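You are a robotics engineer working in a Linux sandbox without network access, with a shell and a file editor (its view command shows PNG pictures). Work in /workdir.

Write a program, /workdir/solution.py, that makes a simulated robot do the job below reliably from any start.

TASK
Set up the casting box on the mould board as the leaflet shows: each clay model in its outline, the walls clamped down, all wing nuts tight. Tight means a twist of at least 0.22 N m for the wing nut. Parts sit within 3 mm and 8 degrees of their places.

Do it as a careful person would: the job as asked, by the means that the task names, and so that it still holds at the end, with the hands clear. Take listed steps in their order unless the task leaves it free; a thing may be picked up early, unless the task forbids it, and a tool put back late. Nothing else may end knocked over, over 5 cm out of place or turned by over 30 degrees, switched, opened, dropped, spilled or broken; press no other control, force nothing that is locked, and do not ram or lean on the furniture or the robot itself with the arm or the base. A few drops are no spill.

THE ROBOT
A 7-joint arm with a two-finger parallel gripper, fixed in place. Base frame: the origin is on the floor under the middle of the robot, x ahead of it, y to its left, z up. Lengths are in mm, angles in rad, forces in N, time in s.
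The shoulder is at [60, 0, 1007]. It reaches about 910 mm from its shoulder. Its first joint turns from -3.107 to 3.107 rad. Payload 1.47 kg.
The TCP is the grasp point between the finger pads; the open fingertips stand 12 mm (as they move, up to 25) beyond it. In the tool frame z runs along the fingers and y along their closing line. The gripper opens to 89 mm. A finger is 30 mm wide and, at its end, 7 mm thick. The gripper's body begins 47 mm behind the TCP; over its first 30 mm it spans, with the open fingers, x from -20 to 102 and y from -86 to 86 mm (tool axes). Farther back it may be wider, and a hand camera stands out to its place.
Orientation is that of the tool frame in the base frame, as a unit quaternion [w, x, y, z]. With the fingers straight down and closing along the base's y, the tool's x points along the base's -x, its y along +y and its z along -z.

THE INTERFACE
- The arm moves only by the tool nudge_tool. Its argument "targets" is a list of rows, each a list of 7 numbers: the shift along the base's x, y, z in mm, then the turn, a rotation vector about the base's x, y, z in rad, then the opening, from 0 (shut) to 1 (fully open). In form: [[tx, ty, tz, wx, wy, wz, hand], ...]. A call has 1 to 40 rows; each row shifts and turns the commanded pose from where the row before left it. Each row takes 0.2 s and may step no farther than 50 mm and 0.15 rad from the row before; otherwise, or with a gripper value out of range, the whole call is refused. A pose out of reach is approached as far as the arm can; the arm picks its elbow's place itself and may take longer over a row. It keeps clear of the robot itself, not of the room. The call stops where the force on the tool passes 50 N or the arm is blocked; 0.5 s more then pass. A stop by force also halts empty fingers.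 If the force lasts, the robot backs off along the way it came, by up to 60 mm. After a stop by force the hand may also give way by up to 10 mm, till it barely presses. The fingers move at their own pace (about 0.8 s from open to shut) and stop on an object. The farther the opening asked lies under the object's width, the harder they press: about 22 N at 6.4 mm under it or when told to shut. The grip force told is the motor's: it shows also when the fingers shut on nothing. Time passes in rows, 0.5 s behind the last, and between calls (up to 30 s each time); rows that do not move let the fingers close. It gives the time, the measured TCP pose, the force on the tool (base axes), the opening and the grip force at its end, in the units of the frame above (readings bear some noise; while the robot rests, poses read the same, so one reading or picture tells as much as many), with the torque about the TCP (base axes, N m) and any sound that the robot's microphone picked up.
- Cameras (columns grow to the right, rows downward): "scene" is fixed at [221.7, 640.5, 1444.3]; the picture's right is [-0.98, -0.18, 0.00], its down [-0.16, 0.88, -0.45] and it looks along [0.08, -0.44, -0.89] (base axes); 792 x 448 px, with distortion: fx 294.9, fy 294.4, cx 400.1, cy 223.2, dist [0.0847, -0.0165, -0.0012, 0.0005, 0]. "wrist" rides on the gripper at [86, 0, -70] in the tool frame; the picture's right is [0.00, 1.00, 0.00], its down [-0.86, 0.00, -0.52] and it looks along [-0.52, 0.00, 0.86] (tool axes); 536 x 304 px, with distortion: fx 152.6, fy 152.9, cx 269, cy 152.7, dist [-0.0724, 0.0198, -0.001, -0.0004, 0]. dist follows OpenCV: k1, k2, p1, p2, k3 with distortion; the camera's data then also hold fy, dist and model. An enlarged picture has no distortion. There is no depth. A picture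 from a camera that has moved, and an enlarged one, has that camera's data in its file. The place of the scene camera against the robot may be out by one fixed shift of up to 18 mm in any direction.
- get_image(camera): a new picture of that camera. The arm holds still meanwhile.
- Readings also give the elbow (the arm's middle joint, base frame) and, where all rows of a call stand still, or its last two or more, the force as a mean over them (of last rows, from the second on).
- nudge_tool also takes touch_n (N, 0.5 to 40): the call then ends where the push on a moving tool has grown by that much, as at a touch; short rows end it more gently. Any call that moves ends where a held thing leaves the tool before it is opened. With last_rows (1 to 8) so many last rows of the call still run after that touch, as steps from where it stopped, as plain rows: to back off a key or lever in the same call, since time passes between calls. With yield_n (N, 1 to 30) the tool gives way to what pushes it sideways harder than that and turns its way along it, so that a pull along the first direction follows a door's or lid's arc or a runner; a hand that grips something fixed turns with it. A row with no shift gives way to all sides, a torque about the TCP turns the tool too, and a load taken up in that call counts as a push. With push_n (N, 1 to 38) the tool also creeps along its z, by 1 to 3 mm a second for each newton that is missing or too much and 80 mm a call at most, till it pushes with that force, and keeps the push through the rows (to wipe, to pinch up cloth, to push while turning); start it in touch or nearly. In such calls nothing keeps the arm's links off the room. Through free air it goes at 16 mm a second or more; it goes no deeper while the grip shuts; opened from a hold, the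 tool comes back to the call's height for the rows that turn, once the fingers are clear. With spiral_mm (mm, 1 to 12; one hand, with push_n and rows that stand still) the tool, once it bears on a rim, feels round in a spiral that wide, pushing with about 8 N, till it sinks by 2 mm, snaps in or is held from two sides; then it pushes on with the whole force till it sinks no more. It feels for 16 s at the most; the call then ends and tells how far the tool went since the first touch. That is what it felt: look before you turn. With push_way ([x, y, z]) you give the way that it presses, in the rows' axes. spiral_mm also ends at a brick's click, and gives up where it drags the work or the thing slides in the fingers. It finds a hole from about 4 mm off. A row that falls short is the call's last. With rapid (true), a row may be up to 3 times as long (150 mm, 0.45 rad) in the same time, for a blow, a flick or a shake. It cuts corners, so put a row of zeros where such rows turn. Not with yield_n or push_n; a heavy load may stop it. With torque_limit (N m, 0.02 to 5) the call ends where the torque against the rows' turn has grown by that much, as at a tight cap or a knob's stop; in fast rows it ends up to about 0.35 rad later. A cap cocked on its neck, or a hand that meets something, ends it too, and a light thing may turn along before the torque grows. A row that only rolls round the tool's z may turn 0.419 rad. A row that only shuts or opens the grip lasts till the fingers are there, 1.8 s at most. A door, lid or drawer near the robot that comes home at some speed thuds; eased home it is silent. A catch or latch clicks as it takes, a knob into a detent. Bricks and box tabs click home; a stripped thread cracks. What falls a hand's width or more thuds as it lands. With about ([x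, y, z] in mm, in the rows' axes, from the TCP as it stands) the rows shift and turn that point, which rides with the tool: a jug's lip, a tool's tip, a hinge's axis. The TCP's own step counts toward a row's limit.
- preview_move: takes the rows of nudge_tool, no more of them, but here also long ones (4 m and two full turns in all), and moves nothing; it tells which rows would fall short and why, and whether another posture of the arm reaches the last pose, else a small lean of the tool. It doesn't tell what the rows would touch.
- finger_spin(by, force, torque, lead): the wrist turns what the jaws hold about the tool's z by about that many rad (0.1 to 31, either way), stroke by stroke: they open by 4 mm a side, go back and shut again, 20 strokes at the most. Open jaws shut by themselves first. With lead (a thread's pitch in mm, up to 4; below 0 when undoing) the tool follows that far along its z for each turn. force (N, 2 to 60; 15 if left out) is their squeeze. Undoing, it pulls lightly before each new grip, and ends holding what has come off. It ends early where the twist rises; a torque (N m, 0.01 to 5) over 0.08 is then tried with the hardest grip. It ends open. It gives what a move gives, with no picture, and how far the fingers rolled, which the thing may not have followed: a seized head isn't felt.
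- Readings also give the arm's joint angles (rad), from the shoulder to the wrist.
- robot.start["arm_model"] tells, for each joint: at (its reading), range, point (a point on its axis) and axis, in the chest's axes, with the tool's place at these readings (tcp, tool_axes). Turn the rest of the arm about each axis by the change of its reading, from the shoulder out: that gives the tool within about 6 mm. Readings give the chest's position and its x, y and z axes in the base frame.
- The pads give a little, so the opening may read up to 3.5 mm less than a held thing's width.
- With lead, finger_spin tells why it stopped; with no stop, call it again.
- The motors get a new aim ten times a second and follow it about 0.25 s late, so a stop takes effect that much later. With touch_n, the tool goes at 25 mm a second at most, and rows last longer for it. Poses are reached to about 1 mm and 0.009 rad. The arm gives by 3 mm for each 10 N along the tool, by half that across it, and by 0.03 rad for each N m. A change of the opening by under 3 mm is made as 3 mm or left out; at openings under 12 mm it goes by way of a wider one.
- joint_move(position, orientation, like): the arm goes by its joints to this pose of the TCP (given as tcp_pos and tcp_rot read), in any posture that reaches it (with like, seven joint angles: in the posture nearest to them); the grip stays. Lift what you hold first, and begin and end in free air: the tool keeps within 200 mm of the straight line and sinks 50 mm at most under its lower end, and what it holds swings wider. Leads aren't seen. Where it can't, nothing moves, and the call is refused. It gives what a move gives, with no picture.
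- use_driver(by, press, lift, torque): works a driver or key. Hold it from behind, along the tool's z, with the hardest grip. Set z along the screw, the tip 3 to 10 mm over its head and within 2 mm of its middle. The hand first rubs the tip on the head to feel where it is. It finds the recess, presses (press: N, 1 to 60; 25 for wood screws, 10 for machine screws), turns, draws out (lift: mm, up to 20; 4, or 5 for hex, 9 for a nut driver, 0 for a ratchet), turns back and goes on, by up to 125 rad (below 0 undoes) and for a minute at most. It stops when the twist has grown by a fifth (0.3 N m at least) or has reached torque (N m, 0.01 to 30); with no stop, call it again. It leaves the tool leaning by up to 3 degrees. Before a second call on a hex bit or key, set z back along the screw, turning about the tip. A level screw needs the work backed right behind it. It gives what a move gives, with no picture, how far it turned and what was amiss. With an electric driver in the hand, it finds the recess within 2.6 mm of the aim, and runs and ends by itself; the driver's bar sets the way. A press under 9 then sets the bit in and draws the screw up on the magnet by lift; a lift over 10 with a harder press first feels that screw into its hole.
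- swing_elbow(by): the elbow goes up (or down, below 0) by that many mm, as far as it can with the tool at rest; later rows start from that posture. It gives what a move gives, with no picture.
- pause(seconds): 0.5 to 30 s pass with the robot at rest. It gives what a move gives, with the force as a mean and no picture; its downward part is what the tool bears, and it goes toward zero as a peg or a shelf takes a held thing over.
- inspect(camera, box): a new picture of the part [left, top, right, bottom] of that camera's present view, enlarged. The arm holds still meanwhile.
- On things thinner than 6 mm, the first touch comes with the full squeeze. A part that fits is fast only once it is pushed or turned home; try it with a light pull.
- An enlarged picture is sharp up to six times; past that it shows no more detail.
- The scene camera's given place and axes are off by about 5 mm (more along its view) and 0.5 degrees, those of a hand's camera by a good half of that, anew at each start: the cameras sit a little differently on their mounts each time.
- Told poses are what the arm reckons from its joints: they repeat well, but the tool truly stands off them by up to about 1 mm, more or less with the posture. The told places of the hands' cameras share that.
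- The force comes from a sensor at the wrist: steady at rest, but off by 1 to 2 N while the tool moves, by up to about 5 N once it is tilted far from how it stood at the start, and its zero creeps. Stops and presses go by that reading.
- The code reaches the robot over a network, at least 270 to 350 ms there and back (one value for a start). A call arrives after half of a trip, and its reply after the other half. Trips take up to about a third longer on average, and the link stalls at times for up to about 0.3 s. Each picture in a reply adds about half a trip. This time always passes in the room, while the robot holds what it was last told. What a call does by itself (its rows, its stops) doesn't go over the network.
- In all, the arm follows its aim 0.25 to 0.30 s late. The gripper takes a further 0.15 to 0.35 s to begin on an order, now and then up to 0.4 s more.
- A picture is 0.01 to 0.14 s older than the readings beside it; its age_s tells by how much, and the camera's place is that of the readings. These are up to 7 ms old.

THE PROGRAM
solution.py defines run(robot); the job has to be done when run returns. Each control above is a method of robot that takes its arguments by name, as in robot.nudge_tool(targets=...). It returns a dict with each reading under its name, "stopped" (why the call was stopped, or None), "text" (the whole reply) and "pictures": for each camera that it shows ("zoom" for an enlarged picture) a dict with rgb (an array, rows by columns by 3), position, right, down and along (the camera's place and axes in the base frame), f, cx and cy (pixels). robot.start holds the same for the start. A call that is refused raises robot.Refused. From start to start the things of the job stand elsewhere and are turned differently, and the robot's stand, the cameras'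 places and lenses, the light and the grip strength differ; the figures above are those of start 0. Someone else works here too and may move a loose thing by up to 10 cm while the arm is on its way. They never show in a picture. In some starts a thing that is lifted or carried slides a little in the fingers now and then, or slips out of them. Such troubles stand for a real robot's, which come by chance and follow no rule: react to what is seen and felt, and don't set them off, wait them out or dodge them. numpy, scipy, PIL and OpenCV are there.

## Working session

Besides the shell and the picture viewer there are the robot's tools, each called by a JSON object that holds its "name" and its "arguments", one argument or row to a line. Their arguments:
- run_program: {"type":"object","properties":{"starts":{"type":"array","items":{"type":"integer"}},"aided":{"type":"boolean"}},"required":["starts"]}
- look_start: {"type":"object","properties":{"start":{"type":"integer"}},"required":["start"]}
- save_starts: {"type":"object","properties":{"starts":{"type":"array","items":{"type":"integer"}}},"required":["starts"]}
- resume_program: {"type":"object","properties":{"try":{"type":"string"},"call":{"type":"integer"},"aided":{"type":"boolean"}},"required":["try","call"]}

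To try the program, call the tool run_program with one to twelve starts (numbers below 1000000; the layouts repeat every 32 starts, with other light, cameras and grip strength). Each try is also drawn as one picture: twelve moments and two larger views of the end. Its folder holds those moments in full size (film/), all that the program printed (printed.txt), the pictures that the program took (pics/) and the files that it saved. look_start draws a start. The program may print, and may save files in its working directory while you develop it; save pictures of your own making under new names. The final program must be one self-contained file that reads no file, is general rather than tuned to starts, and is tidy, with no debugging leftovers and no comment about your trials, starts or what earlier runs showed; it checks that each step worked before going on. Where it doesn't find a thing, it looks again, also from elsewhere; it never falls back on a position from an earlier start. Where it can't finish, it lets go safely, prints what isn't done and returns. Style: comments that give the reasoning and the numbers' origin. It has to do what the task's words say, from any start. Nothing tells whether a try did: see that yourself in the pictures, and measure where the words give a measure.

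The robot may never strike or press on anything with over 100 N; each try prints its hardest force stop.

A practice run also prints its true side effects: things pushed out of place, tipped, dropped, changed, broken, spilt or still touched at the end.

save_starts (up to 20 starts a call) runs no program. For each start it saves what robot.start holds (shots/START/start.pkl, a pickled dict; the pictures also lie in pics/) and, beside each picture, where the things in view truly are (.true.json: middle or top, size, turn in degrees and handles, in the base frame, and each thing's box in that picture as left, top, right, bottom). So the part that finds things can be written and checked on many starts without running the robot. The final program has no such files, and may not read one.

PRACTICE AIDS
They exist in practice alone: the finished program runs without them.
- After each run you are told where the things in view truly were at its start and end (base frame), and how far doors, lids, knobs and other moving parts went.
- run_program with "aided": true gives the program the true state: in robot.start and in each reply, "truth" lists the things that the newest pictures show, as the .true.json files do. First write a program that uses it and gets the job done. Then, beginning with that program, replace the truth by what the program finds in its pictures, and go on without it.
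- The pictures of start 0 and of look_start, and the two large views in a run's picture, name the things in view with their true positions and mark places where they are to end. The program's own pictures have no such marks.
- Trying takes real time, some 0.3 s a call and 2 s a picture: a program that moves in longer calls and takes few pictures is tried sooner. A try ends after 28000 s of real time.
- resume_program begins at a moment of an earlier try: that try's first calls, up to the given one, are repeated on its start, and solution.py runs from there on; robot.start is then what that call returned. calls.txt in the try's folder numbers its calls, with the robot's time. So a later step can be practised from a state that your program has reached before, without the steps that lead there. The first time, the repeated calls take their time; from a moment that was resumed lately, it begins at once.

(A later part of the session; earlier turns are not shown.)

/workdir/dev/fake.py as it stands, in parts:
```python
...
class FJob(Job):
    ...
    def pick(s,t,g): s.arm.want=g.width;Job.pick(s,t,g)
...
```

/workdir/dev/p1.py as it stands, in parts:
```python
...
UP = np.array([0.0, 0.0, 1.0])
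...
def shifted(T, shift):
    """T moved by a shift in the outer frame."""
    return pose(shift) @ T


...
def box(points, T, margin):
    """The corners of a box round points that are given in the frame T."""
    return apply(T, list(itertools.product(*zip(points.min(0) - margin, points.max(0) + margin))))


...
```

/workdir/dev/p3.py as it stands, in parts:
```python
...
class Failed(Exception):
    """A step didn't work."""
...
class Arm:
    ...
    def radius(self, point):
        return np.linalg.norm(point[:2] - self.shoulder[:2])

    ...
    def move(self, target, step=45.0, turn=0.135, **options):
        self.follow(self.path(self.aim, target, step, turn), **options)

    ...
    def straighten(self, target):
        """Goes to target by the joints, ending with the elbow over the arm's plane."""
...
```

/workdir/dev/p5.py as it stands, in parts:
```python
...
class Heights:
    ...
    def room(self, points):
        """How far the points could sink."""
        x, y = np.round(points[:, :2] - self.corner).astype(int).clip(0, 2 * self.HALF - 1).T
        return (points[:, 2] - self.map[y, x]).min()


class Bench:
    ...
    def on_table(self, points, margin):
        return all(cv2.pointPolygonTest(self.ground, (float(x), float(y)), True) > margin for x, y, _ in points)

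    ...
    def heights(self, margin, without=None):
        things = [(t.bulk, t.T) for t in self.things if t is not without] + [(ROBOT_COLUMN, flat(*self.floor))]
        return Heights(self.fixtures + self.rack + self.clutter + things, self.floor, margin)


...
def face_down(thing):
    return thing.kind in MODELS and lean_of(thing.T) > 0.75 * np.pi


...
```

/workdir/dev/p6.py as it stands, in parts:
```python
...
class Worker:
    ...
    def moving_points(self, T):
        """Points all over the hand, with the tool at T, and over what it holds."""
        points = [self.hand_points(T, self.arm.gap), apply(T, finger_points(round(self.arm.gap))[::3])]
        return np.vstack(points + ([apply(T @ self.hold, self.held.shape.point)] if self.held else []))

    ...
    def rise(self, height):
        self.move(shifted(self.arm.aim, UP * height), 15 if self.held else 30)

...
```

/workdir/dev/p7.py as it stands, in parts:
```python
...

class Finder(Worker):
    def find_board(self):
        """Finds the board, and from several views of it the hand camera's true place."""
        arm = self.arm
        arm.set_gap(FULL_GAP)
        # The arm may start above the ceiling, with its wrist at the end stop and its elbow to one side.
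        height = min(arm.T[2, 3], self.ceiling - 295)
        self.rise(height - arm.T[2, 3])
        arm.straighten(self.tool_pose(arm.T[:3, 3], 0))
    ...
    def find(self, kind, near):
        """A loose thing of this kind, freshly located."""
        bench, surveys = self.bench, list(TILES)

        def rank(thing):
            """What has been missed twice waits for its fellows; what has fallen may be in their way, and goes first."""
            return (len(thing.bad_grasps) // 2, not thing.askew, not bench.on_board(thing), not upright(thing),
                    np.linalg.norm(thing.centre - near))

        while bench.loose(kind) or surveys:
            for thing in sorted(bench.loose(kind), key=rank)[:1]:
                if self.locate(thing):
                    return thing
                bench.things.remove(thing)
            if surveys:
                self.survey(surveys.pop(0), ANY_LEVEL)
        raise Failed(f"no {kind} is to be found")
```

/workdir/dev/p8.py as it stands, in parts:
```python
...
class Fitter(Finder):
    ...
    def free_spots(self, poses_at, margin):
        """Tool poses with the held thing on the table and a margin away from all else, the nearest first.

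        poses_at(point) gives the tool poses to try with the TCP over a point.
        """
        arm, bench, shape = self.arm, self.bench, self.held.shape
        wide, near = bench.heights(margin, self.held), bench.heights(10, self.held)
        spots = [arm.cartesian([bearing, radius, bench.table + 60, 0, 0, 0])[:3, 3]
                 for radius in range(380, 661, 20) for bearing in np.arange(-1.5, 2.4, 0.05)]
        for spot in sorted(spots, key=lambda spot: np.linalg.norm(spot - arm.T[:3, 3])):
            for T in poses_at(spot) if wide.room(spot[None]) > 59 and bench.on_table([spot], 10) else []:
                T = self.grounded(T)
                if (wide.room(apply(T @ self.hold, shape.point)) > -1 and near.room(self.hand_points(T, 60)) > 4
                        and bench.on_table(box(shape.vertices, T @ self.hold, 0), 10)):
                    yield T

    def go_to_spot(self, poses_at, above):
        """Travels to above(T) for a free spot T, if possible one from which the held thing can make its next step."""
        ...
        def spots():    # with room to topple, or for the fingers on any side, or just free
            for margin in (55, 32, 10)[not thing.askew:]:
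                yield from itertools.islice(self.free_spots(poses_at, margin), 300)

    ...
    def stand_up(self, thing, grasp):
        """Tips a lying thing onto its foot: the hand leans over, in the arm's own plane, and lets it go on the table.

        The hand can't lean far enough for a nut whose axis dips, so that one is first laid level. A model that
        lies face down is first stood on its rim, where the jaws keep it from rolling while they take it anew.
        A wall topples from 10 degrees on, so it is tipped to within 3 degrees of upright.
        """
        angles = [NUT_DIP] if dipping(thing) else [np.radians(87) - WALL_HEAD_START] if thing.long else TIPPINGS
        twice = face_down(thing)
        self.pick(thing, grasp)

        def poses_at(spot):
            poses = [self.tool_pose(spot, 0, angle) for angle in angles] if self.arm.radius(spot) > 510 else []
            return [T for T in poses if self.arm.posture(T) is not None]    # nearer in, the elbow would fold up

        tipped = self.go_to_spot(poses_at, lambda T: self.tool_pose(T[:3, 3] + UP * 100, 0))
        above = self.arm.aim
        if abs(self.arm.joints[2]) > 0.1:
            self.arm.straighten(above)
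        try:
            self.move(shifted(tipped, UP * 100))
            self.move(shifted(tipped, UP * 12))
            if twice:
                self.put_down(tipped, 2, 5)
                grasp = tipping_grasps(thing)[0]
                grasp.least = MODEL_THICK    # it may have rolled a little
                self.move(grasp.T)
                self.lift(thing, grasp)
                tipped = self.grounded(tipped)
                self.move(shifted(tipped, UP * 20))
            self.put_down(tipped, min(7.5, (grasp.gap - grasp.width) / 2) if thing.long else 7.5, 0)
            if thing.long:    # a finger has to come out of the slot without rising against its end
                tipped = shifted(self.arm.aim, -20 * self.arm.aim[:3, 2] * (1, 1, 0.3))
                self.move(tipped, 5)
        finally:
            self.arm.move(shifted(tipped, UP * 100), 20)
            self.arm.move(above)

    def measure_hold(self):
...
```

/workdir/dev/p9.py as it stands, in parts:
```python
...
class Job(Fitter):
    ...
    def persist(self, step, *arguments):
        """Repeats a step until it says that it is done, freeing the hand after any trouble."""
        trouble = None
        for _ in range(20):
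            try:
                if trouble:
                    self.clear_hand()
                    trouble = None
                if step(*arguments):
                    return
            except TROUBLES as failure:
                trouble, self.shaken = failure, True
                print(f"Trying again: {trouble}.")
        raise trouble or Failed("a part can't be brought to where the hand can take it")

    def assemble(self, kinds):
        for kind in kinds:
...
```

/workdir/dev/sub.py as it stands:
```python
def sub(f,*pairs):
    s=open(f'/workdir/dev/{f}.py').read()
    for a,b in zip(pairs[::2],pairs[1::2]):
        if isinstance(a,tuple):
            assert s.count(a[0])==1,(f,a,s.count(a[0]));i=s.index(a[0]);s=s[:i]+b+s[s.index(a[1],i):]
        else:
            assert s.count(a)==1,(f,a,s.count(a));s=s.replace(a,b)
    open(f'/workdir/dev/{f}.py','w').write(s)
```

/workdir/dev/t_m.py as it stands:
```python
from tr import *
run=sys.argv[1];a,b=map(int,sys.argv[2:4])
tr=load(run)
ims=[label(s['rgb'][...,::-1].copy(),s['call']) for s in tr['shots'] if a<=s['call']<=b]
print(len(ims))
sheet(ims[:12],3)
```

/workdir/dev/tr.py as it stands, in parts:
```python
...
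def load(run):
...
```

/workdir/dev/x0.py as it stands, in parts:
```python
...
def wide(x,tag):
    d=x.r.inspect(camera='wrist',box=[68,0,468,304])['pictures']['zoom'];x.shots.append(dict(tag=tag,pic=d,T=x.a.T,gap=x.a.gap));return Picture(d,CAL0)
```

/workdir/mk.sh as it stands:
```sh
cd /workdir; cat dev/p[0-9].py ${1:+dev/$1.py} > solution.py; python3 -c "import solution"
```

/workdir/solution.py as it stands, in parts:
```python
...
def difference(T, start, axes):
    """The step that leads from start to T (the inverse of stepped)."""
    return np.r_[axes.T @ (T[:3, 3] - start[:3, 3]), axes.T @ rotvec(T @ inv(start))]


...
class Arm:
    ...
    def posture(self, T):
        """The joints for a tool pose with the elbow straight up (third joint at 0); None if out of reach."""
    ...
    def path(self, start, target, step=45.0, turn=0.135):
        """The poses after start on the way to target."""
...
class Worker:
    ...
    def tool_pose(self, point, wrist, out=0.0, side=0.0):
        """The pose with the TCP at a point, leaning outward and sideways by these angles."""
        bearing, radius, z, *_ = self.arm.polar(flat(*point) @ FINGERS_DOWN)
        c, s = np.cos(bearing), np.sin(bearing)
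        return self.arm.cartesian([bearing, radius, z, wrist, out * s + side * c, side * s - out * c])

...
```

{"name": "run_program", "arguments": {
  "starts": [22,24,25]
}}

```text
start 22: the program ran to its end; ended at 3566 s after 1404 calls; force stops 0; side effects: mb nut on the floor; picture: runs/052_start22/film.png
truly, at the start (base frame, mm): owl model middle [629.0, -25.0, 749.0], turned -156.0 degrees; bear model middle [787.0, 168.0, 749.0], turned 56.0 degrees; pig model middle [884.0, 59.0, 748.0], turned -35.0 degrees; paw model middle [707.0, 185.0, 748.0], turned 177.0 degrees; heart model middle [825.0, -140.0, 748.0], turned 75.0 degrees; leaf model middle [737.0, -107.0, 748.0], turned -107.0 degrees; long mould wall middle [236.0, 384.0, 772.0], turned -34.0 degrees; short mould wall middle [184.0, 308.0, 772.0], turned -34.0 degrees; clamp bar middle [342.0, 513.0, 746.0], turned -43.0 degrees; long mould wall middle [262.0, 422.0, 772.0], turned -34.0 degrees; short mould wall middle [210.0, 346.0, 772.0], turned -34.0 degrees; clamp bar middle [336.0, 604.0, 746.0], turned 134.0 degrees; thick washer middle [756.0, 8.0, 744.0], turned -108.0 degrees; thick washer middle [657.0, 267.0, 744.0], turned -84.0 degrees; thick washer middle [655.0, 77.0, 744.0], turned 55.0 degrees; thick washer middle [453.0, -11.0, 744.0], turned 50.0 degrees
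truly, at the end (base frame, mm): bear model middle [511.0, 229.0, 767.0], turned -45.0 degrees; pig model middle [553.0, 186.0, 766.0], turned -45.0 degrees; paw model middle [423.0, 225.0, 766.0], turned -45.0 degrees; heart model middle [465.0, 181.0, 766.0], turned -45.0 degrees; leaf model middle [508.0, 140.0, 766.0], turned -45.0 degrees; long mould wall middle [437.0, 155.0, 778.0], turned 135.0 degrees; short mould wall middle [418.0, 277.0, 778.0], turned -135.0 degrees; clamp bar middle [559.0, 135.0, 810.0], turned -135.0 degrees; long mould wall middle [539.0, 257.0, 778.0], turned 135.0 degrees; short mould wall middle [559.0, 135.0, 778.0], turned -135.0 degrees; clamp bar middle [418.0, 276.0, 810.0], turned 45.0 degrees; thick washer middle [476.0, 51.0, 820.0], turned -115.0 degrees; thick washer middle [501.0, 360.0, 820.0], turned 90.0 degrees; wing nut middle [501.0, 359.0, 836.0], turned 53.0 degrees; wing nut middle [334.0, 192.0, 835.0], turned 57.0 degrees; wing nut middle [642.0, 218.0, 835.0], turned 13.0 degrees
Trying again: the pig touched down too early.
Trying again: the pig has turned in the fingers.
Trying again: the pig slipped out of the fingers.
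Trying again: the nut slipped out of the fingers.
Trying again: the nut slipped out of the fingers.
Trying again: the nut slipped out of the fingers.
Trying again: no nut is to be found.
Trying again: no nut is to be found.
Trying again: no nut is to be found.
Trying again: no nut is to be found.
Trying again: no nut is to be found.
Trying again: no nut is to be found.
Trying again: no nut is to be found.
Trying again: no nut is to be found.
Trying again: no nut is to be found.
Trying again: no nut is to be found.
Trying again: no nut is to be found.
Trying again: no nut is to be found.
Trying again: no nut is to be found.
Trying again: no nut is to be found.
Trying again: no nut is to be found.
Trying again: no nut is to be found.
Trying again: no nut is to be found.
Trying again: no nut is to be found.
Trying again: no nut is to be found.
Trying again: no nut is to be found.
Stopped, because no nut is to be found. Not done: placing 1 x nut, tightening the nuts.

start 24: the program ran to its end; ended at 2069 s after 823 calls; force stops 0; side effects: none; picture: runs/052_start24/film.png
truly, at the start (base frame, mm): owl model middle [520.0, 314.0, 749.0], turned -164.0 degrees; bear model middle [380.0, 101.0, 749.0], turned 162.0 degrees; pig model middle [615.0, 289.0, 748.0], turned -142.0 degrees; paw model middle [499.0, 143.0, 748.0], turned 179.0 degrees; heart model middle [624.0, -43.0, 748.0], turned 21.0 degrees; leaf model middle [678.0, 126.0, 748.0], turned -15.0 degrees; long mould wall middle [51.0, 569.0, 772.0], turned -63.0 degrees; short mould wall middle [-31.0, 527.0, 772.0], turned -63.0 degrees; clamp bar middle [149.0, 674.0, 746.0], turned -34.0 degrees; long mould wall middle [92.0, 591.0, 772.0], turned -63.0 degrees; short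 mould wall middle [10.0, 548.0, 772.0], turned -63.0 degrees; clamp bar middle [260.0, 701.0, 746.0], turned 130.0 degrees; thick washer middle [504.0, 500.0, 744.0], turned -130.0 degrees; thick washer middle [477.0, 65.0, 744.0], turned -76.0 degrees; thick washer middle [437.0, 123.0, 744.0], turned -62.0 degrees; thick washer middle [679.0, 370.0, 744.0], turned -12.0 degrees
truly, at the end (base frame, mm): owl model middle [292.0, 447.0, 767.0], turned -45.0 degrees; bear model middle [334.0, 405.0, 767.0], turned -45.0 degrees; pig model middle [376.0, 363.0, 766.0], turned -45.0 degrees; paw model middle [247.0, 402.0, 766.0], turned -45.0 degrees; heart model middle [288.0, 358.0, 766.0], turned -45.0 degrees; leaf model middle [331.0, 317.0, 766.0], turned -45.0 degrees; long mould wall middle [260.0, 332.0, 778.0], turned -45.0 degrees; short mould wall middle [241.0, 453.0, 778.0], turned -135.0 degrees; clamp bar middle [240.0, 454.0, 810.0], turned -135.0 degrees; long mould wall middle [362.0, 433.0, 778.0], turned -45.0 degrees; short mould wall middle [382.0, 312.0, 778.0], turned -135.0 degrees; clamp bar middle [382.0, 312.0, 810.0], turned -135.0 degrees; thick washer middle [324.0, 536.0, 820.0], turned -177.0 degrees; thick washer middle [299.0, 228.0, 820.0], turned -40.0 degrees; thick washer middle [157.0, 368.0, 820.0], turned -25.0 degrees; thick washer middle [465.0, 395.0, 820.0], turned -11.0 degrees
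The casting box is set up and clamped.

start 25: the program ran to its end; ended at 2166 s after 881 calls; force stops 0; side effects: none; picture: runs/052_start25/film.png
truly, at the start (base frame, mm): owl model middle [608.0, 93.0, 749.0], turned -166.0 degrees; bear model middle [354.0, 7.0, 749.0], turned 94.0 degrees; pig model middle [227.0, -49.0, 748.0], turned 3.0 degrees; paw model middle [324.0, -233.0, 748.0], turned -11.0 degrees; heart model middle [577.0, 239.0, 748.0], turned -163.0 degrees; leaf model middle [488.0, -129.0, 748.0], turned 104.0 degrees; long mould wall middle [334.0, 591.0, 772.0], turned -93.0 degrees; short mould wall middle [242.0, 595.0, 772.0], turned -93.0 degrees; clamp bar middle [460.0, 546.0, 746.0], turned -89.0 degrees; long mould wall middle [380.0, 589.0, 772.0], turned -93.0 degrees; short mould wall middle [288.0, 593.0, 772.0], turned -93.0 degrees; clamp bar middle [579.0, 617.0, 746.0], turned -82.0 degrees; thick washer middle [580.0, -31.0, 744.0], turned 41.0 degrees; thick washer middle [496.0, -225.0, 744.0], turned -65.0 degrees; thick washer middle [498.0, 51.0, 744.0], turned 116.0 degrees; thick washer middle [461.0, -177.0, 744.0], turned -159.0 degrees
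truly, at the end (base frame, mm): owl model middle [422.0, 310.0, 767.0], turned -90.0 degrees; bear model middle [422.0, 250.0, 767.0], turned -90.0 degrees; pig model middle [422.0, 190.0, 766.0], turned -90.0 degrees; paw model middle [358.0, 309.0, 766.0], turned -90.0 degrees; heart model middle [357.0, 250.0, 766.0], turned -89.0 degrees; leaf model middle [359.0, 190.0, 766.0], turned 90.0 degrees; long mould wall middle [318.0, 250.0, 778.0], turned -90.0 degrees; short mould wall middle [390.0, 350.0, 778.0], turned -180.0 degrees; clamp bar middle [391.0, 151.0, 810.0], turned -180.0 degrees; long mould wall middle [462.0, 250.0, 778.0], turned -90.0 degrees; short mould wall middle [389.0, 151.0, 778.0], turned -180.0 degrees; clamp bar middle [390.0, 349.0, 810.0], turned 180.0 degrees; thick washer middle [508.0, 151.0, 820.0], turned 42.0 degrees; thick washer middle [272.0, 151.0, 820.0], turned -23.0 degrees; thick washer middle [508.0, 350.0, 820.0], turned 163.0 degrees; thick washer middle [272.0, 350.0, 820.0], turned -73.0 degrees
Trying again: the nut has turned in the fingers.
The casting box is set up and clamped.
```

```bash
cd /workdir; cat dev/lh.sh; grep -n -E "FAILED|drawn|shove|== " runs/052_start22/log.txt | head -70
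```

```text
# sh dev/lh.sh RUN FROM TO : very compact log
awk -v a=$2 -v b=$3 '$1>=a && $1<=b' runs/$1/log.txt | grep -vE " lower -?[0-9]| hold | seated | sits | cal |survey" | sed -E 's/^ *([0-9]+) +[0-9]+ /\1 /; s/ polar.*//; s/ r [0-9]+$//; s/(stood \[[^]]*\]).*/\1/; s/the commanded pose is now the measured one//; s/nudge_tool//; s/ +/ /g; s/([0-9][0-9])\.[0-9]([] ])/\1\2/g' | cut -c1-130
9:  47  122 == installed owl
20:  73  190 == installed bear
24:  82  218  drawn pig False True [792.   52.  746.4] [ 0.1  0.9 -0.1  1.3  0.1  0.7  1.5]
28:  93  247   FAILED the pig touched down too early
29:  96  258   FAILED the pig has turned in the fingers
30:  97  260   FAILED the pig slipped out of the fingers
39: 123  315 == installed pig
46: 137  348 == installed paw
57: 165  422 == installed heart
64: 179  451 == installed leaf
66: 183  458 == installed owl
78: 211  519 == installed long wall
85: 226  557 == installed long wall
92: 240  597 == installed short wall
99: 255  638 == installed short wall
106: 270  675 == installed bar
114: 285  713 == installed bar
121: 299  749 == installed washer
133: 323  796 == installed washer
141: 339  829 == installed washer
148: 354  863 == installed washer
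163: 394  964 == installed nut
167: 425 1066 == screwed
175: 445 1117   FAILED the nut slipped out of the fingers
188: 489 1220 == installed nut
192: 522 1332 == screwed
197: 534 1361   FAILED the nut slipped out of the fingers
208: 618 1583  drawn nut True True [797.7 -20.3 748.4] [-0.   1.  -0.   1.2  0.   0.6  1.6]
216: 640 1641   FAILED the nut slipped out of the fingers
225: 667 1705 == installed nut
229: 700 1815 == screwed
232: 734 1885   FAILED no nut is to be found
235: 769 1972   FAILED no nut is to be found
238: 805 2062   FAILED no nut is to be found
241: 840 2149   FAILED no nut is to be found
244: 875 2236   FAILED no nut is to be found
247: 911 2324   FAILED no nut is to be found
250: 946 2410   FAILED no nut is to be found
253: 981 2496   FAILED no nut is to be found
256:1016 2582   FAILED no nut is to be found
259:1051 2669   FAILED no nut is to be found
262:1086 2758   FAILED no nut is to be found
265:1121 2845   FAILED no nut is to be found
268:1156 2934   FAILED no nut is to be found
271:1191 3022   FAILED no nut is to be found
274:1226 3111   FAILED no nut is to be found
277:1261 3199   FAILED no nut is to be found
280:1296 3286   FAILED no nut is to be found
283:1331 3372   FAILED no nut is to be found
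286:1366 3460   FAILED no nut is to be found
289:1402 3548   FAILED no nut is to be found
```

View /workdir/runs/052_start22/film.png

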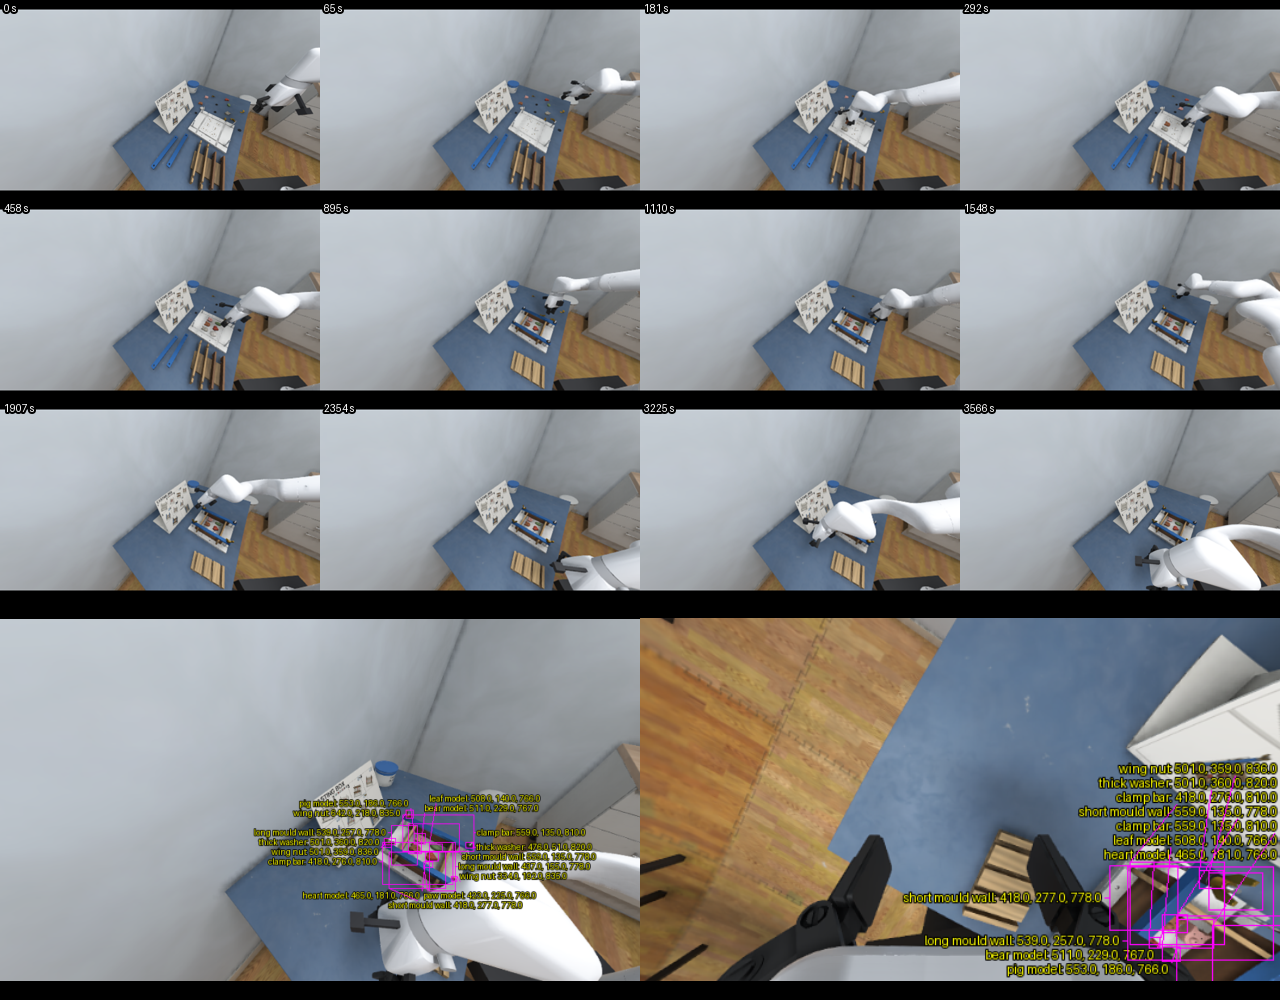

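```bash
cd /workdir; sed -n '168,226p' runs/052_start22/log.txt | cut -c1-260; sed -n '24,39p' runs/052_start22/log.txt | cut -c1-200; python3 dev/t_m.py 052_start22 520 560
```

```text
 427 1070 locate nut True [549.2 -22.9 748.4] moved 0.5 lean 90 merit [1.07, 0.92] r 490
 432 1082 pick nut w 18.5 gap 20.3 play 6.0 polar [-0.77, -0.0, 0.0] J3 0.04
 434 1090   lower 24.8 True err [0.19, -0.05, 0.21]
 436 1093  aside [539.6 -23.7 825.6]
 438 1095 locate nut True [538.9 -23.3 748.4] moved 1.0 lean 90 merit [1.21, 0.92] r 479
 443 1110 pick nut w 41.5 gap 41.0 play 7.0 polar [-1.81, -0.0, -0.0] J3 0.10
 444 1116   ! nudge_tool {} stopped in row 22: the held thing left the tool; the commanded pose is now the measured one ['heard: thud'] gap 29.2 F [0.2, -0.1, 0.2]
 445 1117   FAILED the nut slipped out of the fingers
 457 1138   examine [ 559. -115.  748.] True sups ['0.23/88', '0.24/88', '0.85/90', '0.84/90', '0.24/88', '0.23/89', '0.84/90', '0.84/90', '0.24/88', '0.24/88', '0.85/90', '0.85/90'] cov 0.74
 457 1138 locate nut True [ 558.4 -114.8  748.4] moved 68.8 lean 90 merit [1.2, 1.14] r 511
 461 1151  review True
 466 1164 pick nut w 41.5 gap 41.0 play 7.0 polar [-0.61, -0.0, 0.0] J3 -0.28
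 471 1179   lower 24.7 True err [0.41, 0.29, -0.23]
 474 1187  stood [ 574.6 -103.9  750.9] [-0.3  0.3  0.1  2.  -0.   0.9  0. ]
 476 1189 locate nut True [ 570.6 -101.9  750.9] moved 4.4 lean 0 merit [1.09, 0.54] r 521
 481 1203 pick nut w 16.0 gap 16.8 play 7.0 polar [1.34, 0.0, 0.0] J3 -0.09
 484 1211  hold [ 0.5  0.3 -0.1 -0.1  0.7  0.4] sup 0.96
 486 1216   lower 4.5 True err [0.42, -0.3, 0.04]
 486 1216  seated [-0.5  0.3  0.5 -0.1  0.   0.1] F [ 0.2 -0.2  0.7]
 489 1220  sits nut True [-0.1  0.1  0.   0.   0.   0.3] sup 0.95
 489 1220 == installed nut
 493 1227 reach nut z 8.10 [0.  0.  0.4 0.  0.  0.3] M -0.02
 496 1237   turn 2.66 False z 7.17 tcp 101.3 gap 16.8 F [-1.7 -0.9  3.7] M 0.02
 520 1329   turn 31.93 False z 1.00 tcp 94.4 gap 16.8 F [-0.2  0.3 -0.1] M -0.02
 522 1332 == screwed
 525 1337 locate nut True [ 637.3 -174.3  748.4] moved 0.4 lean 90 merit [1.19, 0.96] r 603
 530 1350 pick nut w 41.5 gap 40.6 play 7.0 polar [-0.63, -0.0, 0.0] J3 0.10
 533 1359   ! nudge_tool {} stopped in row 4: the held thing left the tool; the commanded pose is now the measured one [] gap 19.9 F [-0.4, -0.4, 0.3]
 534 1361   ! nudge_tool {}  ['heard: thud, thud'] gap 0.0 F [-0.3, -0.5, 0.1]
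 534 1361   FAILED the nut slipped out of the fingers
 546 1384   examine [ 661. -185.  753.] False sups [] cov None
 552 1404 locate nut False [ 661.  -185.5  753.3] moved 0.0 lean 25 ASKEW merit [0.86, 0.85] r 629
 568 1436 survey missing []
 578 1468   examine [889. -23. 766.] False sups [] cov None
 584 1490 locate nut False [888.4 -15.9 766.4] moved 0.0 lean 90 merit [1.17, 1.13] r 828
 604 1526 survey missing ['nut']
 607 1550 locate nut True [889.6 -22.9 748.4] moved 0.8 lean 90 merit [1.19, 1.09] r 830
 611 1559  review True
 616 1575   lower(pick) 9.8
 617 1582   ! nudge_tool {'push_n': 6, 'push_way': [0, 0, -1]}  [] gap 0.0 F [2.0, -0.3, 7.4]
 618 1583  drawn nut True True [797.7 -20.3 748.4] [-0.   1.  -0.   1.2  0.   0.6  1.6]
 621 1589 locate nut True [790.9 -22.4 748.4] moved 9.3 lean 90 merit [1.12, 0.79] r 731
 627 1605 pick nut w 42.5 gap 42.1 play 6.0 polar [0.06, 0.0, 0.0] J3 -0.01
 629 1613   lower 24.9 True err [-0.27, -0.32, 0.06]
 631 1617  aside [719.3 -33.6 824. ]
 633 1621 locate nut True [725.7 -48.5 748.4] moved 0.5 lean 90 merit [1.2, 0.87] r 667
 638 1634 pick nut w 41.5 gap 41.0 play 7.0 polar [-1.93, -0.0, -0.0] J3 0.32
 639 1640   ! nudge_tool {} stopped in row 21: the held thing left the tool; the commanded pose is now the measured one [] gap 0.0 F [0.1, -0.1, 0.1]
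 640 1641   FAILED the nut slipped out of the fingers
 650 1659   examine [ 704. -126.  751.] True sups ['0.48/177', '0.48/177', '0.90/0', '0.90/0', '0.90/0', '0.90/0', '0.48/178', '0.48/178', '0.52/38', '0.52/38', '0.51/140', '0.51/140'] cov 0.36
 650 1659 locate nut True [ 704.3 -125.   750.9] moved 35.0 lean 0 merit [1.13, 1.12] r 656
 654 1672  review True
 659 1687 pick nut w 16.0 gap 16.8 play 7.0 polar [1.26, 0.0, 0.0] J3 -0.31
 662 1697  hold [ 0.9 -0.1 -0.3 -0.3  0.7  0.2] sup 0.94
 664 1702   lower 4.5 True err [0.47, 0.1, 0.03]
 664 1702  seated [-0.6  0.1  0.5 -0.1  0.1  0. ] F [ 0.5 -0.2  0.4]
 667 1705  sits nut True [-0.1 -0.1  0.   0.  -0.  -0. ] sup 0.89
 667 1705 == installed nut
 671 1713 reach nut z 8.19 [ 0.   0.   0.5  0.   0.  -0. ] M -0.01
  82  218  drawn pig False True [792.   52.  746.4] [ 0.1  0.9 -0.1  1.3  0.1  0.7  1.5]
  85  223 locate pig True [785.3  49.1 746.4] moved 7.3 lean 0 merit [1.23, 1.22] r 727
  91  241 pick pig w 46.7 gap 44.9 play 6.0 polar [0.37, 0.0, 0.0] J3 -0.05
  93  247   lower 38.0 True err [0.1, -0.06, -0.12]
  93  247   FAILED the pig touched down too early
  96  258   FAILED the pig has turned in the fingers
  97  260   FAILED the pig slipped out of the fingers
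 107  277   examine [692.   1. 746.] True sups ['0.27/178', '0.91/180', '0.27/1', '0.91/0', '0.32/175', '0.91/180', '0.31/6', '0.90/0', '0.26/2', '0.90/1', '0.28/177', '0.90/179'] cov 0.93
 107  277 locate pig True [691.9   1.1 746.4] moved 8.8 lean 0 merit [1.36, 1.33] r 632
 111  289  review True
 116  302 pick pig w 47.2 gap 46.0 play 7.0 polar [-1.35, -0.0, 0.0] J3 -0.09
 118  307  hold [-0.2  0.5  0.6  0.  -0.1 -0.2] sup 0.85
 120  312   lower 3.6 True err [0.16, -0.34, -0.12]
 120  312  seated [ 0.5 -0.  -0.4  0.   0.  -0.2] F [-0.1 -0.5  0. ]
 123  315  sits pig True [ 0.4  0.2 -0.   0.   0.  -0.4] sup 0.89
 123  315 == installed pig
9
```

View /tmp/m.png

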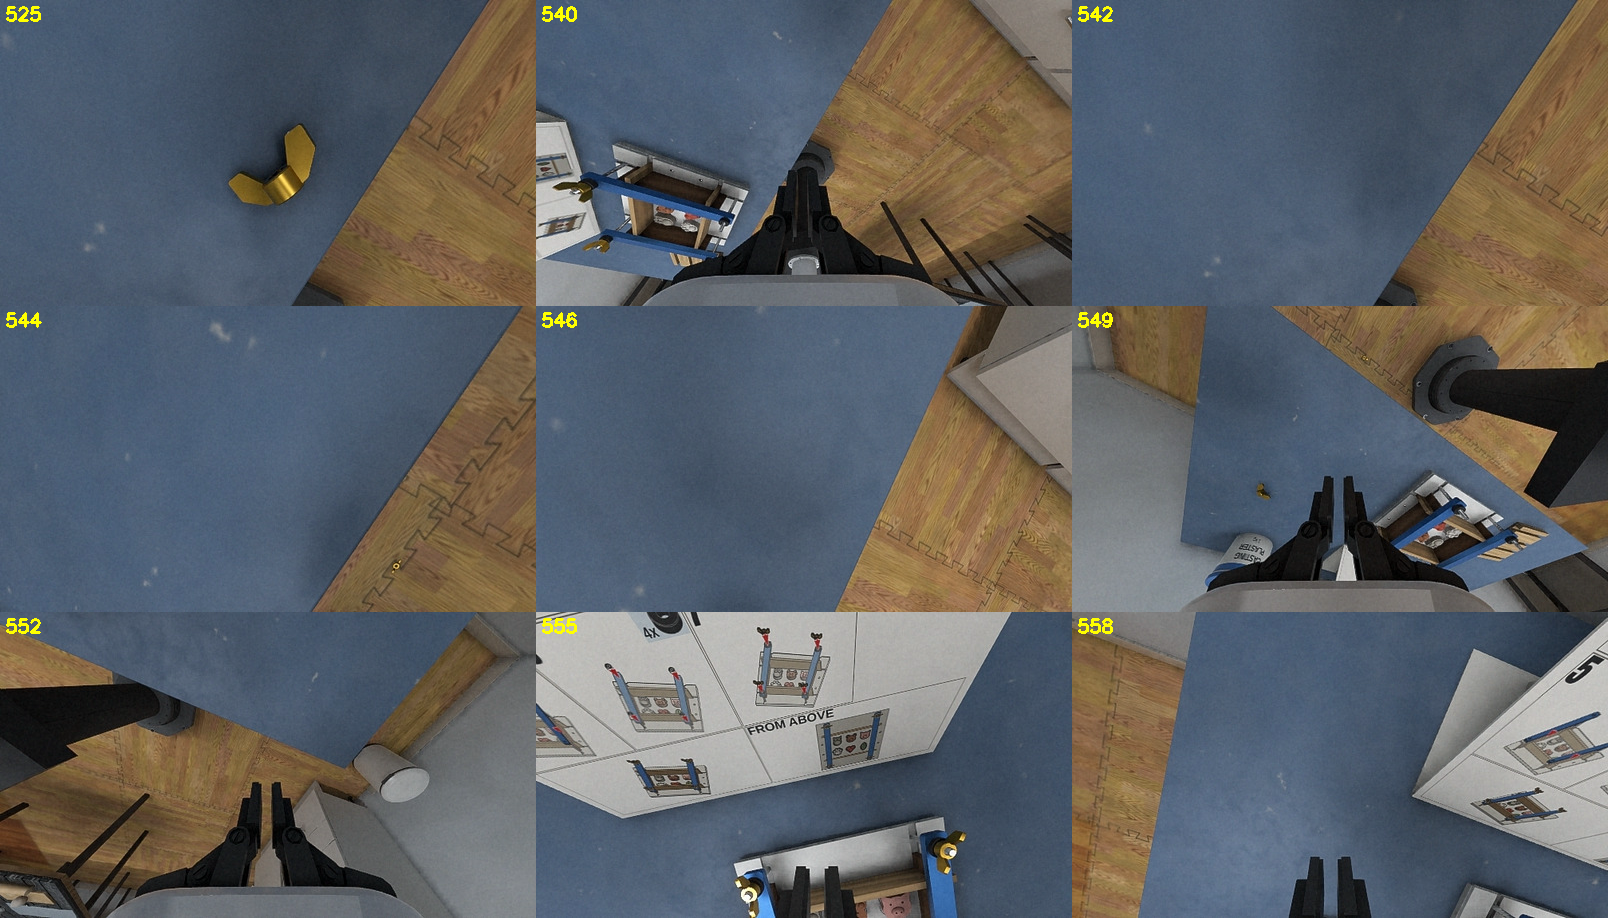

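```bash
cd /workdir; cat > /tmp/fk.py <<'E'
import pickle,numpy as np,sys
sys.path.insert(0,'/workdir')
from solution import *
class R: pass
r=R();r.start=pickle.load(open('shots/0/start.pkl','rb'));w=Worker(r);a=w.arm
def fk(q):
    c=np.eye(4)
    for ax,p,d in zip(a.axes,a.points,q-a.zero):
        Rm=Rotation.from_rotvec(ax*d).as_matrix();c=c@np.vstack([np.c_[Rm,p-Rm@p],(0,0,0,1)])
    return c@a.home
from scipy.optimize import least_squares
for rad in (520,600,660):
  T=w.tool_pose(np.array([60+rad,0,790.]),0);q0=a.posture(T)
  for j3 in (0.2,0.35,0.5,0.8):
    f=lambda x:difference(fk(np.insert(x,2,j3)),T,np.eye(3))*[1,1,1,300,300,300]
    q1=np.insert(least_squares(f,np.delete(q0,2)).x,2,j3)
    print(rad,j3,(fk((q0+q1)/2)-T)[:3,3].round(1))
E
python3 /tmp/fk.py; grep -n "on_table" dev/p?.py; grep -n "BOARD_HALF =" dev/p2.py; grep -n "^STUDS\|^STUD_TOP\|STUD_TOP =" dev/p2.py; cat dev/fake.py | head -70; grep -h stood runs/05[02]*/log.txt | awk '{print $0}' | cut -c1-100 | head -20
```

```text
520 0.2 [-0.6  0.  -1.1]
520 0.35 [-1.9  0.2 -3.4]
520 0.5 [-4.2  0.7 -7.3]
520 0.8 [-13.8   3.8 -22.4]
600 0.2 [-0.9  0.1 -1.6]
600 0.35 [-2.7  0.6 -4.8]
600 0.5 [ -5.8   1.9 -10.2]
600 0.8 [-17.4   8.7 -28.5]
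660 0.2 [-1.   0.2 -1.7]
660 0.35 [-2.9  0.9 -5.2]
660 0.5 [ -6.1   2.7 -10.8]
660 0.8 [-16.7  11.4 -28. ]
dev/p5.py:77:    def on_table(self, points, margin):
dev/p8.py:104:            for T in poses_at(spot) if wide.room(spot[None]) > 59 and bench.on_table([spot], 10) else []:
dev/p8.py:107:                        and bench.on_table(box(shape.vertices, T @ self.hold, 0), 10)):
dev/p8.py:197:                    or not bench.on_table(middles[-1:], 5)):
dev/p8.py:239:        spots = [spot for spot in spots if not hooked or bench.on_table([spot], 0)]
9:STUD_Y, STUD_TOP = 118.0, 84.2
10:STUDS = [(sx * GROOVE_X, sy * STUD_Y) for sy in (1, -1) for sx in (-1, 1)]
"""python3 dev/fake.py a b : planning only, with a perfect robot, on mixed layouts"""
from tr import *
LAY=[]
for f in sorted(glob.glob('runs/*/trace.pkl')):
    if os.path.basename(os.path.dirname(f))>='028' and os.path.basename(os.path.dirname(f))<'032':
        st=pickle.load(open(f,'rb'))['states'].get('survey')
        if st and len(st['things'])>=21:
            th=[(k,inv(st['B'])@T) for k,T,_ in st['things']]
            if not any(k=='tub' for k,_ in th): th.append(('tub',flat(401,379,-18)))
            LAY.append((f.split('/')[1],th,[inv(st['B'])@T for T in st['rack']]))
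BO=pickle.load(open('dev/boards.pkl','rb'))
class FArm(Arm):
    want=None;n=0
    def call(s,c,**k):
        s.stopped=None
        if c=='joint_move': return
        T=s.aim
        for r in k['targets']:
            assert np.linalg.norm(r[:3])<=50 and np.linalg.norm(r[3:6])<=(0.419 if np.linalg.norm(r[3:5])<1e-3 and np.linalg.norm(r[:3])<2 else 0.15),r
            T=stepped(T,np.array(r[:6]),np.eye(3));s.n+=1
        s.T=T;s.gap=max(r[6]*FULL_GAP,s.want if r[6]==0 else 0)
class FJob(Job):
    def __init__(s,r):
        Job.__init__(s,r);s.arm=FArm(r);s.arm.joints[2]=0;s.log=[]
    def look(s,p): return None
    def find(s,k,n):
        s.last=s.bench.loose(k)[0];s.last=Job.find(s,k,n);return s.last
    def locate(s,t):
        wrist = wrap(s.arm.polar(t.T @ FINGERS_DOWN)[3] + np.pi / 2, np.pi) if t.long else 0.0
        s.go_to_view(t.centre,210 if t.long else 150,wrist);return True
    def pick(s,t,g): s.arm.want=g.width;Job.pick(s,t,g)
    def set_aside(s): s.log.append('aside '+s.held.kind);Job.set_aside(s)
    def measure_hold(s): pass
    def shove(s,t): s.arm.want=0;r=Job.shove(s,t);s.log.append(f'shove {t.kind} {r}');return r
    def sits(s,*a): return True
    def lower(s,T,step,touch,*a):
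        up={2.5:25,3:4,7:4}.get(touch,0);return Job.lower(s,shifted(T,UP*up),step,touch,*a)+up
    def screw_on(s,p):
        nut=s.bench.part_at('nut',p);s.arm.want=16;s.arm.set_gap(52);s.travel(shifted(s.grip_nut(nut),UP*32));s.lower(s.grip_nut(nut),4,4);s.regrip(nut);s.turn_nut(nut,33,.4);s.release(8);return True
    def tighten(s,p,*a):
        nut=s.bench.part_at('nut',p);s.arm.set_gap(52);s.travel(shifted(s.grip_nut(nut),UP*32));s.lower(s.grip_nut(nut),4,4);s.regrip(nut);s.turn_nut(nut,1,.4);s.release(8);return True
import builtins
builtins.print,_p=lambda *a,**k:None if str(a[0]).startswith('Trying') else _p(*a,**k),print
for i in (range(*map(int,sys.argv[1:3])) if sys.argv[1]!='-' else map(int,sys.argv[2:])):
    n=i%20;name,th,rack=LAY[(i*7+i//20)%len(LAY)]
    if i>=1000: name,th,rack=LAY[i-1000];n=int(name.split('start')[1])%32
    class R: pass
    r=R();r.start=pickle.load(open(f'shots/{n}/start.pkl','rb'));r.Refused=KeyError
    j=FJob(r);B=BO[n][0];yaw=yaw_of(B)
    if np.cos(yaw+1.18)<0: yaw+=np.pi
    B=flat(*B[:2,3],758,yaw);j.bench=Bench(B,j.arm.shoulder);t0=time.time()
    try:
        j.arm.T=j.arm.aim=j.view_pose(B[:3,3],215,0,-.15 if j.reaches(j.view_pose(B[:3,3],215,0,-.15)) else 0)
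        for x,y in TILES[0]+TILES[1]:
            try: j.go_to_view((B@flat(x,y,-18))[:3,3],300,out=.36)
            except NoWay: j.log.append(f'tile {x} {y}')
        for k,T in th: j.bench.things.append(Thing(k,B@T))
        j.bench.extend(apply(B,np.c_[rect(-600,600,-200,490),np.zeros(4)]))
        j.bench.rack=[(RACK,B@T) for T in rack]
        j.assemble(MODELS);j.persist(j.review);j.assemble(KIT);j.clamp();j.persist(j.review);res='ok'
    except Failed as e:
        t=j.last;res='FAILED '+str(e)+str((t.kind,round(j.arm.radius(t.centre)),apply(inv(B),t.centre).round().tolist(),round(np.degrees(yaw_of(inv(B)@t.T)))))
        h=j.bench.heights(1);im=cv2.cvtColor((255-((h.map-740)>1)*60-(h.map-740).clip(0,150)).astype(np.uint8),cv2.COLOR_GRAY2BGR)
        cv2.circle(im,tuple((t.centre[:2]-h.corner).astype(int)),30,(0,0,255),3);cv2.imwrite(f'/tmp/fail{i}.png',label(cv2.resize(im[400:1900,900:][::-1],None,fx=.3,fy=.3,interpolation=cv2.INTER_AREA),i))
    print(i,n,name,res,j.log[:8],'rows',j.arm.n,'%.0fs'%(time.time()-t0),flush=True)
 338  833  stood [631.5 115.7 750.6] [ 0.1  0.5  0.1  1.7 -0.1  1.   0. ]
 398 1009  stood [631.4 115.9 750.6] [ 0.3  0.5 -0.1  1.7  0.1  1.  -0. ]
 459 1184  stood [631.6 116.1 750.6] [ 0.2  0.5  0.   1.7 -0.   1.   0. ]
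 562 1475  stood [698.8  63.8 750.6] [ 0.1  0.7  0.   1.4 -0.   1.1  0. ]
 362  837  stood [655.7 287.9 746.9] [ 0.5  0.8 -0.1  1.2  0.1  1.2 -0. ]
 425 1027  stood [584.5 253.  746.9] [ 0.5  0.5 -0.1  1.7  0.1  1.  -0. ]
 521 1291  stood [532.9 228.1 746.9] [ 0.6  0.3 -0.2  2.   0.1  0.9 -0. ]
 582 1475  stood [724.7  34.4 746.9] [ 0.1  0.8  0.   1.2  0.   1.2 -0. ]
 323  818  stood [ 343.6 -441.6  750.2] [-1.1  0.3  0.1  2.  -0.   0.9  0. ]
 384 1000  stood [ 343.7 -441.1  750.2] [-1.   0.3 -0.   2.   0.   0.9  0. ]
 445 1182  stood [ 473.4 -521.2  750.2] [-0.9  0.8 -0.   1.2  0.   1.2 -0. ]
 519 1402  stood [ 473.5 -520.8  750.2] [-0.9  0.8 -0.   1.2  0.   1.2 -0. ]
 418 1029  stood [582.2  52.8 750.5] [ 0.2  0.3 -0.1  2.   0.   0.9 -0. ]
 479 1209  stood [637.4  -0.4 748. ] [-0.   0.5  0.   1.7  0.   1.   0. ]
 493 1242  stood [661.9  -0.2 750.5] [ 0.   0.5 -0.   1.6  0.   1.  -0. ]
 553 1420  stood [582.4 -52.3 750.5] [-0.1  0.3  0.   2.   0.   0.9  0. ]
 344  869  stood [714.6  98.7 750.4] [ 0.1  0.8  0.   1.2  0.   1.2 -0. ]
 405 1054  stood [714.5  98.6 750.4] [ 0.1  0.8  0.   1.2 -0.   1.2  0. ]
 476 1262  stood [ 386.8 -411.   750.4] [-0.9  0.3  0.   2.  -0.   0.9  0. ]
 550 1482  stood [ 445.  -538.7  750.4] [-1.   0.8  0.   1.2 -0.   1.2  0. ]
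```

```bash
cd /workdir; cat > /tmp/e3.py <<'E'
import sys;sys.path.insert(0,'dev')
from sub import sub
sub('p5','''    def on_table(self, points, margin):
        return all(cv2.pointPolygonTest(self.ground, (float(x), float(y)), True) > margin for x, y, _ in points)
''','''    def inland(self, *points):
        """How far at least the points are from the table's edge; below 0 beyond it."""
        return min(cv2.pointPolygonTest(self.ground, (float(x), float(y)), True) for x, y, _ in points)
''')
sub('p8','''        poses_at(point) gives the tool poses to try with the TCP over a point.
''','''        poses_at(point) gives the tool poses to try with the TCP over a point. A nut that falls bounces
        up to 100 mm, so it is worth a longer way to be farther than that from the table's edge.
''','''        for spot in sorted(spots, key=lambda spot: np.linalg.norm(spot - arm.T[:3, 3])):
            for T in poses_at(spot) if wide.room(spot[None]) > 59 and bench.on_table([spot], 10) else []:
''','''        spots.sort(key=lambda spot: np.linalg.norm(spot - arm.T[:3, 3]) + 3 * max(0, 120 - bench.inland(spot)))
        for spot in spots:
            for T in poses_at(spot) if wide.room(spot[None]) > 59 and bench.inland(spot) > 10 else []:
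''','''bench.on_table(box(shape.vertices, T @ self.hold, 0), 10)):''','''bench.inland(*box(shape.vertices, T @ self.hold, 0)) > 10):''',
'''or not bench.on_table(middles[-1:], 5)):''','''or bench.inland(middles[-1]) < np.clip(bench.inland(thing.centre) - 5, 5, 30)):''',
'''bench.on_table([spot], 0)]''','''bench.inland(spot) > 0]''',
('''        twice = face_down(thing)
''','''            if twice:'''),'''        arm, twice, heights = self.arm, face_down(thing), self.bench.heights(10, thing)
        self.pick(thing, grasp)

        def poses_at(spot):
            poses = [self.tool_pose(spot, 0, angle) for angle in angles] if arm.radius(spot) > 510 else []
            return [T for T in poses if arm.posture(T) is not None]    # nearer in, the elbow would fold up

        def swing_lift(T):    # the hand leans over as low as it can, so that a thing which slips doesn't bounce away
            swing = [T] + arm.path(T, self.tool_pose(T[:3, 3], 0))
            return UP * ((40 if thing.long else 15) - min(heights.room(self.moving_points(P)) for P in swing))

        tipped = self.go_to_spot(poses_at, lambda T: self.tool_pose(T[:3, 3] + swing_lift(T), 0))
        lift = swing_lift(tipped)
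        if abs(arm.joints[2]) > 0.1:
            self.rise(50 * arm.joints[2] ** 2)    # by the arm's model, the tool sags that much as the elbow swings
            arm.straighten(arm.aim)
        try:
            self.move(shifted(tipped, lift))
            self.move(shifted(tipped, UP * 12))
''','''                tipped = shifted(self.arm.aim, -20 * self.arm.aim[:3, 2] * (1, 1, 0.3))''','''                tipped = shifted(arm.aim, -20 * arm.aim[:3, 2] * (1, 1, 0.3))''',
'''            self.arm.move(shifted(tipped, UP * 100), 20)
            self.arm.move(above)
''','''            arm.move(shifted(tipped, lift + UP * 70), 20)
            arm.move(self.tool_pose(arm.aim[:3, 3], 0))
''')
sub('p7','''class Finder(Worker):''','''class Lost(Failed):
    """A part isn't seen anywhere on the table."""


class Finder(Worker):''','''raise Failed(f"no {kind} is to be found")''','''raise Lost(f"no {kind} is to be found")''')
sub('p9','''        trouble = None
        for _ in range(20):
''','''        trouble, searches = None, 0
        for _ in range(20):
''','''                trouble, self.shaken = failure, True
''','''                trouble, self.shaken = failure, True
                searches += isinstance(failure, Lost)
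                if searches == 3:
                    break
''')
E
python3 /tmp/e3.py; awk 'length>120' dev/p?.py; grep -n on_table dev/*.py; sh mk.sh dbg; (timeout 560 python3 dev/fake.py 1000 1010 > /tmp/f1.txt 2>&1 &) ; timeout 560 python3 dev/fake.py 1010 1020; sleep 5; cat /tmp/f1.txt
```

```text
dev/fake2.py:26:                if h.room(apply(T,w.shape.point))>-1 and b.on_table([p],0): w.T=T;break
dev/solution_026_dbg.py:934:    def on_table(self, points, margin):
dev/solution_026_dbg.py:1448:            for T in poses_at(spot) if wide.room(spot[None]) > 59 and bench.on_table([spot], 10) else []:
dev/solution_026_dbg.py:1451:                        and bench.on_table(box(shape.vertices, T @ self.hold, 0), 10)):
dev/solution_026_dbg.py:1516:                    or not bench.on_table(middles[-1:], 5)):
dev/t_spot.py:17:            if not b.on_table([spot],30) or wide.room(spot[None])<11: continue
1010 18 030_start50 ok ['aside leaf', 'aside bar', 'aside nut', 'aside nut'] rows 4757 13s
1011 19 030_start51 ok ['aside washer', 'aside nut', 'aside nut'] rows 4724 16s
1012 0 030_start64 ok ['aside leaf', 'aside bar', 'aside washer', 'aside nut', 'aside nut'] rows 4807 27s
1013 1 030_start65 ok ['aside heart', 'aside bar'] rows 4546 15s
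1014 1 031_start65 ok ['aside heart'] rows 4427 14s
1015 2 031_start66 ok ['aside heart', 'aside bar', 'aside nut', 'aside nut'] rows 4737 17s
1016 3 031_start67 ok ['aside pig', 'aside leaf', 'aside nut'] rows 4615 20s
1017 4 031_start68 ok ['aside leaf', 'aside nut'] rows 4618 13s
1018 5 031_start69 ok ['shove nut True', 'aside nut'] rows 4493 12s
1019 6 031_start70 ok ['aside bar', 'aside nut', 'aside nut'] rows 4612 15s
1000 8 028_start40 ok ['aside owl', 'aside bar', 'aside nut'] rows 4638 12s
1001 9 028_start41 ok ['shove owl True', 'aside nut'] rows 4567 12s
1002 10 028_start42 ok ['aside bar', 'aside nut'] rows 4558 13s
1003 11 028_start43 ok ['aside bar', 'aside bar', 'aside washer'] rows 4720 22s
1004 12 029_start44 ok ['aside leaf', 'aside bar'] rows 4519 12s
1005 13 029_start45 ok ['aside washer'] rows 4413 17s
1006 14 029_start46 ok ['aside paw', 'aside heart', 'aside bar', 'aside nut'] rows 4754 30s
1007 15 029_start47 ok ['aside nut', 'aside nut'] rows 4624 15s
1008 16 030_start48 ok ['aside washer', 'aside nut'] rows 4498 24s
```

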